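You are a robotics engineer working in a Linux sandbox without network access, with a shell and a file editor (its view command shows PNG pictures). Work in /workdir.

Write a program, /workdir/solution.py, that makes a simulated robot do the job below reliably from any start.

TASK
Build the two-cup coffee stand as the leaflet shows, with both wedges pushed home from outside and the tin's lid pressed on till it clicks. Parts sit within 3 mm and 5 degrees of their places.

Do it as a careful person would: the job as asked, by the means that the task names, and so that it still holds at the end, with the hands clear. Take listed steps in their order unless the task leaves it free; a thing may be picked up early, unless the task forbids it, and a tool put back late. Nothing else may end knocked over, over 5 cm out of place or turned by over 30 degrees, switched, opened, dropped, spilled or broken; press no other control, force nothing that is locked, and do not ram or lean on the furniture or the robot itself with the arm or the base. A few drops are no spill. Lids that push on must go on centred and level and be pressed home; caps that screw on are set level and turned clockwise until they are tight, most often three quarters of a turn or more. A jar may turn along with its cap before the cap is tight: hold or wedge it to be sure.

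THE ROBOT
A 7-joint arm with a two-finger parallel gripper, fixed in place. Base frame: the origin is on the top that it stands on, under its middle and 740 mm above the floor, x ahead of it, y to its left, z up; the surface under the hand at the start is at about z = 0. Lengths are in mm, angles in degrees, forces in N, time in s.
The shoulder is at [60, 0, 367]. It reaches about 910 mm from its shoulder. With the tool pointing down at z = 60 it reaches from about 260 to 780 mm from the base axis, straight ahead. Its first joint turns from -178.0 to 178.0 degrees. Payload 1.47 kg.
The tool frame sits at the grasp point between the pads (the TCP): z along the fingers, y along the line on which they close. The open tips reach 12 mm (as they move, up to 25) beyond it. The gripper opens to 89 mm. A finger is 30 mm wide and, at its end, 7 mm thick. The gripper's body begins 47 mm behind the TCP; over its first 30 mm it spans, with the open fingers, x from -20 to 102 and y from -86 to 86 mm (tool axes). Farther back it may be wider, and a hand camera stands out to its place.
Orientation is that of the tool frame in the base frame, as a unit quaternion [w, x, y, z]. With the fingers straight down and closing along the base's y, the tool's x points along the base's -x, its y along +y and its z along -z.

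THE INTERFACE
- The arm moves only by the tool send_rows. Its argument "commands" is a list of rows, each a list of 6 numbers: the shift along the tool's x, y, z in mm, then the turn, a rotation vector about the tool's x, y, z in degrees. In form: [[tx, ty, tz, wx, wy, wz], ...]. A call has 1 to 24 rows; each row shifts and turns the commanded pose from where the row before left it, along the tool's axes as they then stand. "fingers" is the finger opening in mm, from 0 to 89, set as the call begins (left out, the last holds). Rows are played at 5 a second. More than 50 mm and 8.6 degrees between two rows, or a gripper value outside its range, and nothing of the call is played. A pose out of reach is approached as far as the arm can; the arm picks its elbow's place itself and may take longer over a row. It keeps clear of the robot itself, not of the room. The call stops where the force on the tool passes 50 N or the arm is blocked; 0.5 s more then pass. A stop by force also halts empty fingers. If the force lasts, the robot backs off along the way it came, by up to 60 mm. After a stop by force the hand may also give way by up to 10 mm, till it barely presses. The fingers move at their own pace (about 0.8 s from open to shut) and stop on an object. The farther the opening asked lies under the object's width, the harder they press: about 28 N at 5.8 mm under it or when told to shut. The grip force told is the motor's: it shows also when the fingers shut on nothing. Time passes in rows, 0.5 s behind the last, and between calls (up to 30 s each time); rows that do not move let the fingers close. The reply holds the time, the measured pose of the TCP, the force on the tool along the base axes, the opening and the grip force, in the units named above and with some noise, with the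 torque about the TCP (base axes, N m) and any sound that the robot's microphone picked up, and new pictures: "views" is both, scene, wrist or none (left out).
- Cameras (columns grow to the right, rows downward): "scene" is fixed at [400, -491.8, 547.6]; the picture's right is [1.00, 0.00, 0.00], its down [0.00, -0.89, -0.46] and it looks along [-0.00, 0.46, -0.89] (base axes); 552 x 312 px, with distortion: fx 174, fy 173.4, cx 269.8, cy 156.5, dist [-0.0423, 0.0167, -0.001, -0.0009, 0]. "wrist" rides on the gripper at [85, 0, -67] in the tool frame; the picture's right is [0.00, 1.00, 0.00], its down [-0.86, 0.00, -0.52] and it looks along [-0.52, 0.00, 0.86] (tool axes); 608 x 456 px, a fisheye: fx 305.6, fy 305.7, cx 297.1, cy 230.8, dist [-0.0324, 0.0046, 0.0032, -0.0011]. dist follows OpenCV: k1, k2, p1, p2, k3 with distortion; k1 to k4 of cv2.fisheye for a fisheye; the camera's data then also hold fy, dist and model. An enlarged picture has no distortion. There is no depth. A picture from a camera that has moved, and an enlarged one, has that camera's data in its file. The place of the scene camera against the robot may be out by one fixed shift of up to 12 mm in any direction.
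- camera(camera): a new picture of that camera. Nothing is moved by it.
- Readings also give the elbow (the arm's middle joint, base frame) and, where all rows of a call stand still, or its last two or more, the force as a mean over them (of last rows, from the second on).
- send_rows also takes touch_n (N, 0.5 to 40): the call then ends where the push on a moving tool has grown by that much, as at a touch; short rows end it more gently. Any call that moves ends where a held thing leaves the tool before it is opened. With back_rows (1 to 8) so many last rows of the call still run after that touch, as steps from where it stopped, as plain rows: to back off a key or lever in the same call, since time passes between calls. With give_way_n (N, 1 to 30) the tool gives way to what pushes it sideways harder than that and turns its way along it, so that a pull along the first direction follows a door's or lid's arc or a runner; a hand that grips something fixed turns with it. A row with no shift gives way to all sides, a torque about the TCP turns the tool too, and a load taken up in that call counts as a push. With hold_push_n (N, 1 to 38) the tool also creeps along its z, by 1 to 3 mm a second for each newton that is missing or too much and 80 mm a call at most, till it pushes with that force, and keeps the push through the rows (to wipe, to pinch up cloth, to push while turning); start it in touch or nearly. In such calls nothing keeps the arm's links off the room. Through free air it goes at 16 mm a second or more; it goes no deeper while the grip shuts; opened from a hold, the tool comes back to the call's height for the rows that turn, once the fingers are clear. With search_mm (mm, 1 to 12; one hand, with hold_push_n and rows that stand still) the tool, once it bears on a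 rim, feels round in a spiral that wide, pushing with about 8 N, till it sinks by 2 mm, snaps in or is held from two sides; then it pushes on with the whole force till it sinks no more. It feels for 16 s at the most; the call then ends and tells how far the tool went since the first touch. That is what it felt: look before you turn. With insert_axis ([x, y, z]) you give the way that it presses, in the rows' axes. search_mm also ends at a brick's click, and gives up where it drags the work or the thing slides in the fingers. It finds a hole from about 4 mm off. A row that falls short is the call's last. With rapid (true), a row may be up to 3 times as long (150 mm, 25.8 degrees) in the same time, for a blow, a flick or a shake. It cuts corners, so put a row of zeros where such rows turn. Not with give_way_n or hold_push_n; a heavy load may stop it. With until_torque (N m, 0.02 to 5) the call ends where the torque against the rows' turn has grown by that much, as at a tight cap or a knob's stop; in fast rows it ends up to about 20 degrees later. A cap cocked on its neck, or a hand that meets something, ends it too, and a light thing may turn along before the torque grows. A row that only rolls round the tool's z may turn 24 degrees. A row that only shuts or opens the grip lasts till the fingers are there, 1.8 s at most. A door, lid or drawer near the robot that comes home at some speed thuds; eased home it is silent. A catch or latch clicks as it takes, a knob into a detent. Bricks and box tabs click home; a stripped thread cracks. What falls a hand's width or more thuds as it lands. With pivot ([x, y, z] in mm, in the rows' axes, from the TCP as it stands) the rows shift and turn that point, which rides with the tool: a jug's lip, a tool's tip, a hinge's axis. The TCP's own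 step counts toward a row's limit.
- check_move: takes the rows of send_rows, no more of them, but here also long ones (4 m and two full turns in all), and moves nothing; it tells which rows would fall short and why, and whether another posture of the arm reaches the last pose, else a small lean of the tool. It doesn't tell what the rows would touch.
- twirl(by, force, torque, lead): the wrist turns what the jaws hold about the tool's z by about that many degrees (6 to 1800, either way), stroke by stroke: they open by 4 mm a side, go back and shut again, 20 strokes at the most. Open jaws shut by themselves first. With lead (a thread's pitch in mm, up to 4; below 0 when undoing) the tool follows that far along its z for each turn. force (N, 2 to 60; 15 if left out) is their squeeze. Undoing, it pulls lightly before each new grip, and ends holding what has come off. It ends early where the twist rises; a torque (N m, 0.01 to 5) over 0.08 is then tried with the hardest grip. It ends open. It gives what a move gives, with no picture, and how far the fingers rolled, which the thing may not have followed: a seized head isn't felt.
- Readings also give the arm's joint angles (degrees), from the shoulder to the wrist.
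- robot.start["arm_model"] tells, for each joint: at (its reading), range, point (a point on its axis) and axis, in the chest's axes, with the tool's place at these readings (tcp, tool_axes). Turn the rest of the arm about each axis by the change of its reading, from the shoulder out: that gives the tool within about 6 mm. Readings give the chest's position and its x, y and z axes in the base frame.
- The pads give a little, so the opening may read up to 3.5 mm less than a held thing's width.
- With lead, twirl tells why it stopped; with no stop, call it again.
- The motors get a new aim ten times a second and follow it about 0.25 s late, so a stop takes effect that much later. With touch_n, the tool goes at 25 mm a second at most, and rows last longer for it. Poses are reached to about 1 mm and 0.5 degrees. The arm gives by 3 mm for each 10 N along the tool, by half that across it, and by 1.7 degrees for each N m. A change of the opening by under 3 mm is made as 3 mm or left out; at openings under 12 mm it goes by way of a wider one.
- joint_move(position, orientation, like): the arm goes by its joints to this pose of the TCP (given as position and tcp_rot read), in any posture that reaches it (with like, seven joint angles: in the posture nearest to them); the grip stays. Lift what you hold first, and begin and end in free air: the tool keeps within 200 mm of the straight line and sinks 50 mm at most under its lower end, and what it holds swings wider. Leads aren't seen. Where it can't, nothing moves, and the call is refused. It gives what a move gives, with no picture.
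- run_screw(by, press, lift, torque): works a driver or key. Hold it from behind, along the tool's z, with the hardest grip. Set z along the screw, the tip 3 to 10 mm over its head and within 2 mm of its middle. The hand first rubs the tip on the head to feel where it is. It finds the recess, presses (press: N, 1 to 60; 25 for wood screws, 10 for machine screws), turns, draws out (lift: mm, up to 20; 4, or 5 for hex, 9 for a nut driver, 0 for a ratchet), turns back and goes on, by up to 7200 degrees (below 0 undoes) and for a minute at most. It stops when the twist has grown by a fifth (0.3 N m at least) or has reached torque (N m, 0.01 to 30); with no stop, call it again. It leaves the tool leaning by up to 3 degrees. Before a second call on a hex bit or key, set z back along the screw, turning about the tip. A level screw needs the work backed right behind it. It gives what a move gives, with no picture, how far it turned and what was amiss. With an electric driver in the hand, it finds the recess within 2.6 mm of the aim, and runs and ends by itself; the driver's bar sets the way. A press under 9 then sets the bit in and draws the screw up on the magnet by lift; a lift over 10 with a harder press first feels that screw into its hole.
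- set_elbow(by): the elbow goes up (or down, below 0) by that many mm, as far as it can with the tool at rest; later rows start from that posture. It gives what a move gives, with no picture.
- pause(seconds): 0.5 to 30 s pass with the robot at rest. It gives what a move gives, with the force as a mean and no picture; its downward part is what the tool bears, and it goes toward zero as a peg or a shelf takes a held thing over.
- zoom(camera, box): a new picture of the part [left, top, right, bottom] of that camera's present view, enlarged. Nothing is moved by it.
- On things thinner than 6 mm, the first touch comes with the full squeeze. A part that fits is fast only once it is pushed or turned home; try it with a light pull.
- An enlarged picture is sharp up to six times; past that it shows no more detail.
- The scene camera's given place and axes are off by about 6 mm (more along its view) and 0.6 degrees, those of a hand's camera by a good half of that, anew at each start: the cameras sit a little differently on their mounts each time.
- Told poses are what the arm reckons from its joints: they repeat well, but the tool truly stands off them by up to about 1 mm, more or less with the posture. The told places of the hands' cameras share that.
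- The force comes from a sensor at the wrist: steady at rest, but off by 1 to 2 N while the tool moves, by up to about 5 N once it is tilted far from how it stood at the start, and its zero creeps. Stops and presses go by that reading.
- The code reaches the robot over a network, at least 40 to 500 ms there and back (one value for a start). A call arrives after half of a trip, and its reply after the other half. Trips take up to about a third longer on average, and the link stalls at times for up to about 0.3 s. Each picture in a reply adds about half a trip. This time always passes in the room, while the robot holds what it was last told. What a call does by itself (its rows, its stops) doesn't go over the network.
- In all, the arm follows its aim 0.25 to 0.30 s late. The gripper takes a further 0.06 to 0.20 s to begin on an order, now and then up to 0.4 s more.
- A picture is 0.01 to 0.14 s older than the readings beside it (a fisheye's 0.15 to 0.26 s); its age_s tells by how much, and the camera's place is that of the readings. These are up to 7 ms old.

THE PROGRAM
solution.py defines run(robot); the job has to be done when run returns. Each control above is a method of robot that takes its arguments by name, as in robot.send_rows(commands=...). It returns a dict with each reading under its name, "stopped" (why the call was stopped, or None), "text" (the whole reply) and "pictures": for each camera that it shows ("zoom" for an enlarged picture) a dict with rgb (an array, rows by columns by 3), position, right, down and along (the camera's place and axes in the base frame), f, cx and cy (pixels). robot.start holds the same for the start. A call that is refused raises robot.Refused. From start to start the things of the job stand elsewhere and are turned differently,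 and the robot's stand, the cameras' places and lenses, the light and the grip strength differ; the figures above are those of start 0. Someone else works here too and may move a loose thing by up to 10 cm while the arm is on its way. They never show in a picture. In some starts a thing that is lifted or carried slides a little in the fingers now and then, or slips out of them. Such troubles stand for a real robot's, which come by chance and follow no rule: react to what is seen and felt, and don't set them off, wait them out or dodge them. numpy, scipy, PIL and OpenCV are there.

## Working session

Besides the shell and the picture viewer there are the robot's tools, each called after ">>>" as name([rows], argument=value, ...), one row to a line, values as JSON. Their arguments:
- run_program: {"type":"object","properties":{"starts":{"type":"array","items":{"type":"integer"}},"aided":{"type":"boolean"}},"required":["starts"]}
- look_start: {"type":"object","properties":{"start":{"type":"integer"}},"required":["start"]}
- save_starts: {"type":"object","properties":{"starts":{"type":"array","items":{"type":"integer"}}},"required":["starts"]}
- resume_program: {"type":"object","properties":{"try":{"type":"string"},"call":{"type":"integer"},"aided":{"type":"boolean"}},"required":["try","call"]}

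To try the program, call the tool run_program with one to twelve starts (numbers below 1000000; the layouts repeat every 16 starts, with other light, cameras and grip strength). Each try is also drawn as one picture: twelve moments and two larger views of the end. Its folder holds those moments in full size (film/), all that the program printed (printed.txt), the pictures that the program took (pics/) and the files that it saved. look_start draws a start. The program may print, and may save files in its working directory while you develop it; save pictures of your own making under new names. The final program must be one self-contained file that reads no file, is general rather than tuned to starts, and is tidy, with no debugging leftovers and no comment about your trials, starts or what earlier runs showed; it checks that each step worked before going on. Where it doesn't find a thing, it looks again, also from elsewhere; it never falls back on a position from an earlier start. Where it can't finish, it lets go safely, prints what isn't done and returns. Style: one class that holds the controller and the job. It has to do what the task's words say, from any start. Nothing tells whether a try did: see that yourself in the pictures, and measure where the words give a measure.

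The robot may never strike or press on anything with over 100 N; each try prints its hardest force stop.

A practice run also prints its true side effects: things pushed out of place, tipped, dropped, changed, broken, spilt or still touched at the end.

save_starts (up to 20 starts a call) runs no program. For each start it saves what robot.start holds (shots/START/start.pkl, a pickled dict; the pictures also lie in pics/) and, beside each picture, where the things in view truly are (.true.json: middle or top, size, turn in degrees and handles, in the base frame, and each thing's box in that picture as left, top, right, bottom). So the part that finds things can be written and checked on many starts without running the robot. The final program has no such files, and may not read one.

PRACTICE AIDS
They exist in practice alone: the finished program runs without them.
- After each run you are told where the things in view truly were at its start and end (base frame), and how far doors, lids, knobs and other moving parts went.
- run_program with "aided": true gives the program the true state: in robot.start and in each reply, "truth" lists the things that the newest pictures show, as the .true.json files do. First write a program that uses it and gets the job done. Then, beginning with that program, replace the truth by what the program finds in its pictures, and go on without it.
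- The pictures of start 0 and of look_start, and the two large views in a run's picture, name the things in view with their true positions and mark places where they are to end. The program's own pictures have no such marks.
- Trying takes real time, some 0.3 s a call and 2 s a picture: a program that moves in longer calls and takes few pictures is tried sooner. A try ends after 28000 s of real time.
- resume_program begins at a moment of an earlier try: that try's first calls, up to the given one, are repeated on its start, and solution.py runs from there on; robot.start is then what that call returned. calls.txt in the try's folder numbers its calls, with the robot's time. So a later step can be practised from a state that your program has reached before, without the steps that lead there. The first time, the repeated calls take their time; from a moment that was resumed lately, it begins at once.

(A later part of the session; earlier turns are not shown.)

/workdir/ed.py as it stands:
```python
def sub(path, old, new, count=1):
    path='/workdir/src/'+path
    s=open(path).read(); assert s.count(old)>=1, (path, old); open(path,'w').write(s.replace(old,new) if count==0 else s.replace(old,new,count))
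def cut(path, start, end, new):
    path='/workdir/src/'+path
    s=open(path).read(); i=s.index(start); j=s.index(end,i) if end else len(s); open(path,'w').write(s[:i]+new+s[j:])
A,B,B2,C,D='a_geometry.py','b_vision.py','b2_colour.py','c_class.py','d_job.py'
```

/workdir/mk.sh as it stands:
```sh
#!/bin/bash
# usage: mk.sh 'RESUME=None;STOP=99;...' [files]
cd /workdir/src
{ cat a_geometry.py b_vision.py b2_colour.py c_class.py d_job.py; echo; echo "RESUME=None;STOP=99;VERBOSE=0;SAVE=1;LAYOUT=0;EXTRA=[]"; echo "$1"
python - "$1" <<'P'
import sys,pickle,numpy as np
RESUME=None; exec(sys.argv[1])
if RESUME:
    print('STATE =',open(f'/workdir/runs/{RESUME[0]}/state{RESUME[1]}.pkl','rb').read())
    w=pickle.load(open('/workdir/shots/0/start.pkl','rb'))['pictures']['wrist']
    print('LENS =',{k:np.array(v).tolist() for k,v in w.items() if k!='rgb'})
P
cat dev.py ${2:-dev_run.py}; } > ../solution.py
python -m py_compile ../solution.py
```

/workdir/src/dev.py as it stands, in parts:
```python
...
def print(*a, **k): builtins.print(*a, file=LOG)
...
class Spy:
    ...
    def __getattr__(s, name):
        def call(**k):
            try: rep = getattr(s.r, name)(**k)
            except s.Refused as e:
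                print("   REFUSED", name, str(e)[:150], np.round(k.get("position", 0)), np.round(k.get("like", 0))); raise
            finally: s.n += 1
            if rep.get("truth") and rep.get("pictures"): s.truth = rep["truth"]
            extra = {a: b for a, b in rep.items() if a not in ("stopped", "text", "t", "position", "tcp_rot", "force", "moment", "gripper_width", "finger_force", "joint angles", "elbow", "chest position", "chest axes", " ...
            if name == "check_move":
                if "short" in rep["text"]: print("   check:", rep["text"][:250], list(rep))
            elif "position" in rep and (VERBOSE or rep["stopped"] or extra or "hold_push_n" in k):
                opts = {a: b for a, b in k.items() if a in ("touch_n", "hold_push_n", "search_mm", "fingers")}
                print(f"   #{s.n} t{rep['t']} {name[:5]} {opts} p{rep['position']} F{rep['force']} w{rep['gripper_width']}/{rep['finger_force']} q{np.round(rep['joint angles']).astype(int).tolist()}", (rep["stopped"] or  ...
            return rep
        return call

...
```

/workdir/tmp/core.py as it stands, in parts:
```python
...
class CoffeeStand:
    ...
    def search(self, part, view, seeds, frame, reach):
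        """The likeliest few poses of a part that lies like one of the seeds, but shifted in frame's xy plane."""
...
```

View /workdir/tmp/a.png

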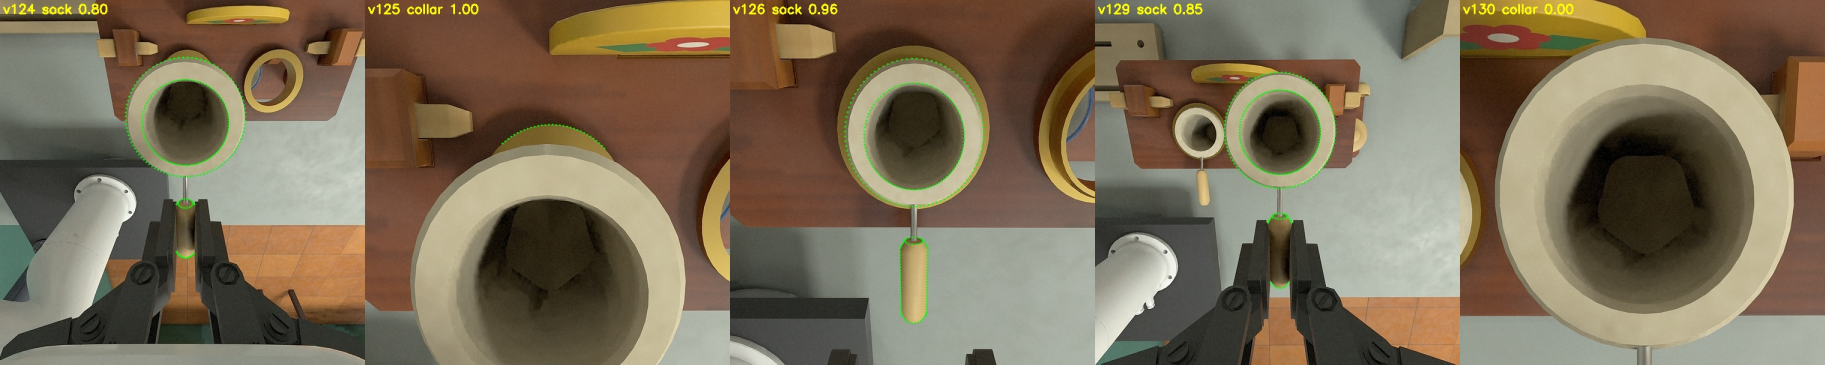

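```bash
cd /workdir && python - <<'E'
from ed import *
sub('dev.py','''        def call(**k):
''','''        def call(**k):
            if WATCH and name == "send_rows": k["views"] = "scene"
''')
sub('dev.py','''            return rep
        return call''','''            if WATCH and name == "send_rows": print("      watch", rep["t"], rep["position"], [(t["centre"], t["tilt"]) for t in rep["truth"] if WATCH in t["name"]])
            return rep
        return call''')
E
sed -i 's/LAYOUT=0;/LAYOUT=0;WATCH=None;/' mk.sh; ./mk.sh 'RESUME=("032_start24",682);STOP=18;WATCH="collar"'
```

```text
(no output)
```

>>> resume_program(try="032_start24", call=682, aided=true)

```text
start 24: the program ran to its end; ended at 967 s after 35 calls; force stops 0; side effects: none; picture: runs/033_start24/film.png
truly, at the start (base frame, mm): drip dish middle [291.0, -500.0, 8.0], turned -86.0 degrees; enamel cup middle [141.0, -500.0, 29.0], turned -102.0 degrees; stand upright middle [440.0, 195.0, 116.0], turned -90.0 degrees; locking wedge middle [189.0, -60.0, 12.0], turned -67.0 degrees; brass collar middle [203.0, -713.0, 11.0], turned -114.0 degrees; flannel coffee sock middle [433.0, -542.0, 72.0], turned -90.0 degrees; drip dish middle [317.0, -592.0, 8.0], turned -86.0 degrees; enamel cup middle [127.0, -603.0, 29.0], turned -98.0 degrees; stand upright middle [440.0, 130.0, 116.0], turned -90.0 degrees; locking wedge middle [192.0, -181.0, 12.0], turned 76.0 degrees; brass collar middle [323.0, -685.0, 11.0], turned -112.0 degrees; flannel coffee sock middle [433.0, -628.0, 72.0], turned -90.0 degrees; name rail middle [375.0, 95.0, 36.0], turned -90.0 degrees; stand top board middle [255.0, 139.0, 7.0], turned -100.0 degrees; painted crest middle [445.0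, 55.0, 42.0], turned -90.0 degrees; wooden coffee scoop middle [448.0, -17.0, 62.0], turned -90.0 degrees
truly, at the end (base frame, mm): enamel cup middle [286.0, -170.0, 57.0], turned -90.0 degrees; stand upright middle [337.0, -115.0, 120.0], turned -90.0 degrees; locking wedge middle [328.0, -116.0, 215.0], turned -90.0 degrees; brass collar middle [297.0, -261.0, 200.0], turned -59.0 degrees; flannel coffee sock middle [270.0, -172.0, 173.0], turned -90.0 degrees; drip dish middle [297.0, -260.0, 32.0], turned -89.0 degrees; enamel cup middle [285.0, -260.0, 57.0], turned -90.0 degrees; stand upright middle [337.0, -316.0, 120.0], turned -90.0 degrees; locking wedge middle [328.0, -315.0, 215.0], turned 90.0 degrees; brass collar middle [297.0, -171.0, 200.0], turned -84.0 degrees; flannel coffee sock middle [433.0, -628.0, 72.0], turned -90.0 degrees; stand top board middle [313.0, -216.0, 195.0], turned -90.0 degrees; painted crest middle [351.0, -216.0, 220.0], turned -90.0 degrees; wooden coffee scoop middle [358.0, -377.0, 66.0], turned -90.0 degrees; small coffee tin middle [291.0, -377.0, 51.0], turned -44.0 degrees; coffee tin lid middle [291.0, -377.0, 90.0], turned 29.0 degrees
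```

```bash
cd /workdir && grep watch runs/033_start24/log.txt | cut -c1-140 | tail -16; for r in runs/032_start*; do python - $r <<'E'
import sys,glob,tools
r=sys.argv[1]; out=[]
for f in sorted(glob.glob(r+'/v*.pkl'))[-16:]:
    d=tools.pk(f); out.append(' '.join(f"{t['yaw']:.0f}" for t in sorted(d['truth'],key=lambda t:t['centre'][1]) if 'collar' in t['name'] and t['centre'][2]>190))
print(r[-2:],' | '.join(out[-11:]))
E
done
```

```text
      watch 939.7 [402.6, -542.3, 297.5] [([297.0, -261.0, 201.0], 0), ([297.0, -171.0, 201.0], 0)]
      watch 940.7 [403.0, -542.1, 310.1] [([297.0, -261.0, 201.0], 0), ([297.0, -171.0, 201.0], 0)]
      watch 945.5 [238.9, -169.5, 374.2] [([297.0, -261.0, 201.0], 0), ([297.0, -171.0, 201.0], 0)]
      watch 948.2 [239.0, -169.9, 343.7] [([297.0, -261.0, 201.0], 0), ([297.0, -171.0, 201.0], 0)]
      watch 949.3 [239.4, -171.2, 338.0] [([297.0, -261.0, 201.0], 0), ([297.0, -171.0, 201.0], 0)]
      watch 950.3 [239.6, -171.2, 334.8] [([297.0, -261.0, 201.0], 0), ([297.0, -171.0, 201.0], 0)]
      watch 951.3 [239.7, -171.3, 333.6] [([297.0, -261.0, 201.0], 0), ([297.0, -171.0, 201.0], 0)]
      watch 952.3 [239.6, -171.1, 331.5] [([297.0, -261.0, 201.0], 0), ([297.0, -171.0, 201.0], 0)]
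      watch 957.7 [239.2, -171.4, 248.9] [([297.0, -261.0, 201.0], 0), ([297.0, -171.0, 201.0], 0)]
      watch 959.4 [239.4, -171.7, 236.3] [([297.0, -261.0, 200.0], 0), ([297.0, -171.0, 200.0], 0)]
      watch 960.6 [239.8, -171.9, 236.2] [([297.0, -261.0, 200.0], 0), ([297.0, -171.0, 200.0], 0)]
      watch 961.8 [239.6, -171.6, 235.8] [([297.0, -261.0, 200.0], 0), ([297.0, -171.0, 200.0], 0)]
      watch 963.2 [239.0, -171.6, 260.9] [([297.0, -261.0, 200.0], 0), ([297.0, -171.0, 200.0], 0)]
      watch 964.4 [239.0, -171.7, 260.8] [([297.0, -261.0, 200.0], 0), ([297.0, -171.0, 200.0], 0)]
      watch 965.6 [239.2, -171.5, 315.6] [([297.0, -261.0, 200.0], 0), ([297.0, -171.0, 200.0], 0)]
      watch 967.0 [239.2, -171.4, 315.6] [([297.0, -261.0, 200.0], 0), ([297.0, -171.0, 200.0], 0)]
16 -36 91 | -36 91 | -36 91 | -36 91 | -36 91 | -36 91 | -36 91 | -36 91 | -36 91 | -36 91 | -36 91
17 0 -24 | 0 -24 | 0 -24 | 0 -24 | 0 -24 | 0 -24 | 0 -24 | 0 -24 | 0 -24 | 0 -24 | 0 -24
18 6 -29 | 6 -29 | 6 -29 | 6 -29 | 6 -29 | 6 -29 | 6 -29 | 6 -29 | 6 -29 | 6 -29 | 6 -29
19 15 61 | 15 61 | 15 61 | 15 61 | 15 61 | 15 61 | 15 61 | 15 61 | 15 61 | 15 61 | 15 61
20 -77 12 | -77 12 | -77 12 | -77 12 | -77 12 | -77 12 | -77 12 | -77 12 | -77 12 | -77 12 | -77 12
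21  |  |  |  |  |  |  |  |  |  | 
22 1 23 | 1 23 | 1 23 | 1 23 | 1 23 | 1 22 | 1 22 | 1 22 | 1 22 | 1 22 | 1 22
23  |  |  |  |  |  |  |  |  |  | 
24 68 -76 | 68 -76 | 68 -76 | 69 -76 | 69 -76 | 70 -76 | 70 -76 | 73 -76 | 73 -76 | 75 -71 | 75 -71
25 16 19 | 16 19 | 16 19 | 16 19 | 16 19 | 16 19 | 16 19 | 16 19 | 16 19 | 16 19 | 16 19
```

```bash
cd /workdir && python - <<'E'
import re,glob,collections,numpy as np
np.set_printoptions(precision=1,suppress=True,linewidth=220)
R=collections.defaultdict(list); S=collections.defaultdict(list); P=collections.defaultdict(list)
for f in sorted(glob.glob('runs/032_start*/log.txt')):
    L=open(f).readlines()
    for i,l in enumerate(L):
        if l.startswith('== '): step=' '.join(l.split()[1:3]).strip(':')
        m=re.match(r' v\d+ (held )?(\w+) (\S+) (\S+) at \[(.*?)\] d .* TRUE\[(.*?)\]',l)
        if m and m[3]!='MISS':
            e=np.array(m[6].split(),float); stage='held' if m[1] else 'seat' if i+1<len(L) and 'SEATED' in L[i+1] else 'holder' if float(m[5].split()[2])>15 and m[2] in('base','dish','tin','board','collar') else None
            if stage and abs(e[1])<6: R[m[2],stage].append(e)
        if 'SEATED' in l:
            g=re.findall(r'\[(.*?)\]',l); S[step].append(np.r_[np.array(g[0].split(),float)[:2],np.array(g[1].split(),float)[:2]])
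        if 'after press' in l: P[step].append(np.array(re.search(r'\[(.*?)\]',l).group(1).split(),float)[:3])
for k in sorted(R): v=np.array(R[k]); print(k,len(v),'mean',v.mean(0),'sd',v.std(0))
for k in S: v=np.array(S[k]); print(k,'seat/nominal mean',v.mean(0),'max',np.abs(v).max(0),'press',np.mean(P[k],0) if k in P else '')
E
```

```text
('board', 'held') 9 mean [-0.9 -0.2 -0.3] sd [0.3 0.2 0.4]
('board', 'holder') 24 mean [-0.4  0.9 -0.5] sd [0.8 0.5 0.3]
('board', 'seat') 9 mean [-1.   0.3 -0.6] sd [0.4 0.5 0.3]
('collar', 'held') 28 mean [-0.3  0.4 -0.7] sd [0.6 0.5 0.5]
('collar', 'holder') 7 mean [-0.6  0.3 -0.6] sd [0.3 0.4 0.4]
('collar', 'seat') 16 mean [-0.4  0.5 -0.4] sd [0.6 0.4 0.4]
('crest', 'held') 8 mean [0.1 0.3 0.5] sd [0.2 0.7 1.8]
('crest', 'seat') 8 mean [ 0.1 -0.  -0.6] sd [0.4 0.5 0.3]
('cup', 'held') 21 mean [-0.8 -0.1  0.1] sd [0.6 0.3 0.4]
('cup', 'seat') 21 mean [ 0.3 -0.1 -0.6] sd [0.5 0.5 0.5]
('dish', 'held') 20 mean [-0.2  0.5 -0.3] sd [0.5 0.3 0.3]
('dish', 'holder') 21 mean [ 0.5 -0.2 -0.3] sd [0.5 0.5 0.2]
('dish', 'seat') 20 mean [-0.2  0.7 -0.3] sd [0.4 0.6 0.2]
('rail', 'held') 11 mean [-0.2 -0.6 -0.9] sd [0.4 0.5 1.2]
('rail', 'seat') 11 mean [-0.  -1.1 -1.4] sd [0.7 1.7 0.1]
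('scoop', 'held') 16 mean [-0.6  1.  -1.5] sd [0.3 0.9 1.1]
('scoop', 'seat') 16 mean [-0.6  1.1 -1.3] sd [0.4 0.9 0.2]
('sock', 'held') 25 mean [ -0.6   0.2 -46.3] sd [0.7 0.4 0.4]
('sock', 'seat') 15 mean [ -0.7   0.3 -46.1] sd [0.5 0.5 0.4]
('tin', 'held') 1 mean [0.4 0.1 0.5] sd [0. 0. 0.]
('tin', 'holder') 1 mean [-0.6  0.  -0.5] sd [0. 0. 0.]
('tin', 'seat') 1 mean [ 0.5  0.3 -0.5] sd [0. 0. 0.]
('upright', 'held') 19 mean [0.7 0.3 0.3] sd [0.9 0.6 0.8]
('upright', 'seat') 19 mean [-0.2  0.1 -0.8] sd [0.7 0.7 0.2]
('wedge', 'held') 35 mean [-0.4  0.   0.1] sd [0.8 0.6 0.5]
('wedge', 'seat') 16 mean [-0.7  0.1  0.4] sd [0.3 0.5 0.2]
0 dish seat/nominal mean [-0.1 -0.4  0.1 -0.4] max [0.9 1.3 0.9 1.4] press [-0.  -0.2 -0.1]
1 dish seat/nominal mean [ 0.2 -0.4  0.1 -0.4] max [0.9 0.8 1.1 0.8] press [ 0.2 -0.1 -0.1]
3 cup seat/nominal mean [-0.6 -0.5 -1.3  0.7] max [1.2 1.1 2.  1.9] press [ 0.4 -0.3  0.5]
4 cup seat/nominal mean [-0.6 -0.8 -1.3 -0.3] max [1.2 2.  2.5 1.6] press [ 0.4 -0.5  0.4]
5 tin seat/nominal mean [-0.5 -0.6 -0.2 -0.8] max [1.5 1.1 1.  1.3] press [-0.1 -0.4  0.8]
6 scoop seat/nominal mean [ 0.3 -1.4  0.3 -1.4] max [0.9 6.4 0.9 6.4] press [ 0.1 -0.1  0.6]
7 lid seat/nominal mean [-0.   0.2  0.6 -0.8] max [0.7 0.8 1.2 1.4] press [-0.4 -0.6 -1.6]
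8 upright seat/nominal mean [-2.1  0.6 -2.1  0.6] max [3.  1.5 3.  1.5] press [-0.1 -0.6 -1.8]
9 upright seat/nominal mean [-0.2  0.1 -0.2  0.1] max [0.8 1.3 0.8 1.3] press [ 0.8 -0.3 -1.7]
10 rail seat/nominal mean [0.2 1.  0.2 1. ] max [0.7 4.5 0.7 4.5] press [ 0.7 -0.3 -0.8]
11 board seat/nominal mean [ 0.3 -0.5  0.3 -0.5] max [0.7 0.7 0.7 0.7] press [ 0.3 -0.4 -0.9]
12 wedge seat/nominal mean [ 0.  -0.5 -0.3  0.4] max [0.6 1.  1.1 0.8] press 
13 wedge seat/nominal mean [-0.1  1.2 -0.4 -0.4] max [0.5 1.5 0.9 0.7] press 
14 crest seat/nominal mean [ 0.3  0.5 -0.3 -0.3] max [0.6 1.1 1.1 0.7] press [ 0.6 -0.8 -0.4]
15 collar seat/nominal mean [-0.4  0.1  0.7 -1. ] max [1.3 0.9 1.5 1.7] press [-0.6 -0.  -0.2]
16 collar seat/nominal mean [-0.4 -0.2  0.6 -1.4] max [1.2 1.  1.6 1.8] press [-0.6 -0.3  0. ]
17 sock seat/nominal mean [-0.1 -0.2  0.9 -1.1] max [1.3 0.8 1.9 1.8] press [ 0.  -0.2 -0.8]
18 sock seat/nominal mean [-0.7 -0.3  0.1 -1.9] max [1.1 1.  1.1 2.5] press [-0.4 -0.5 -0.5]
```

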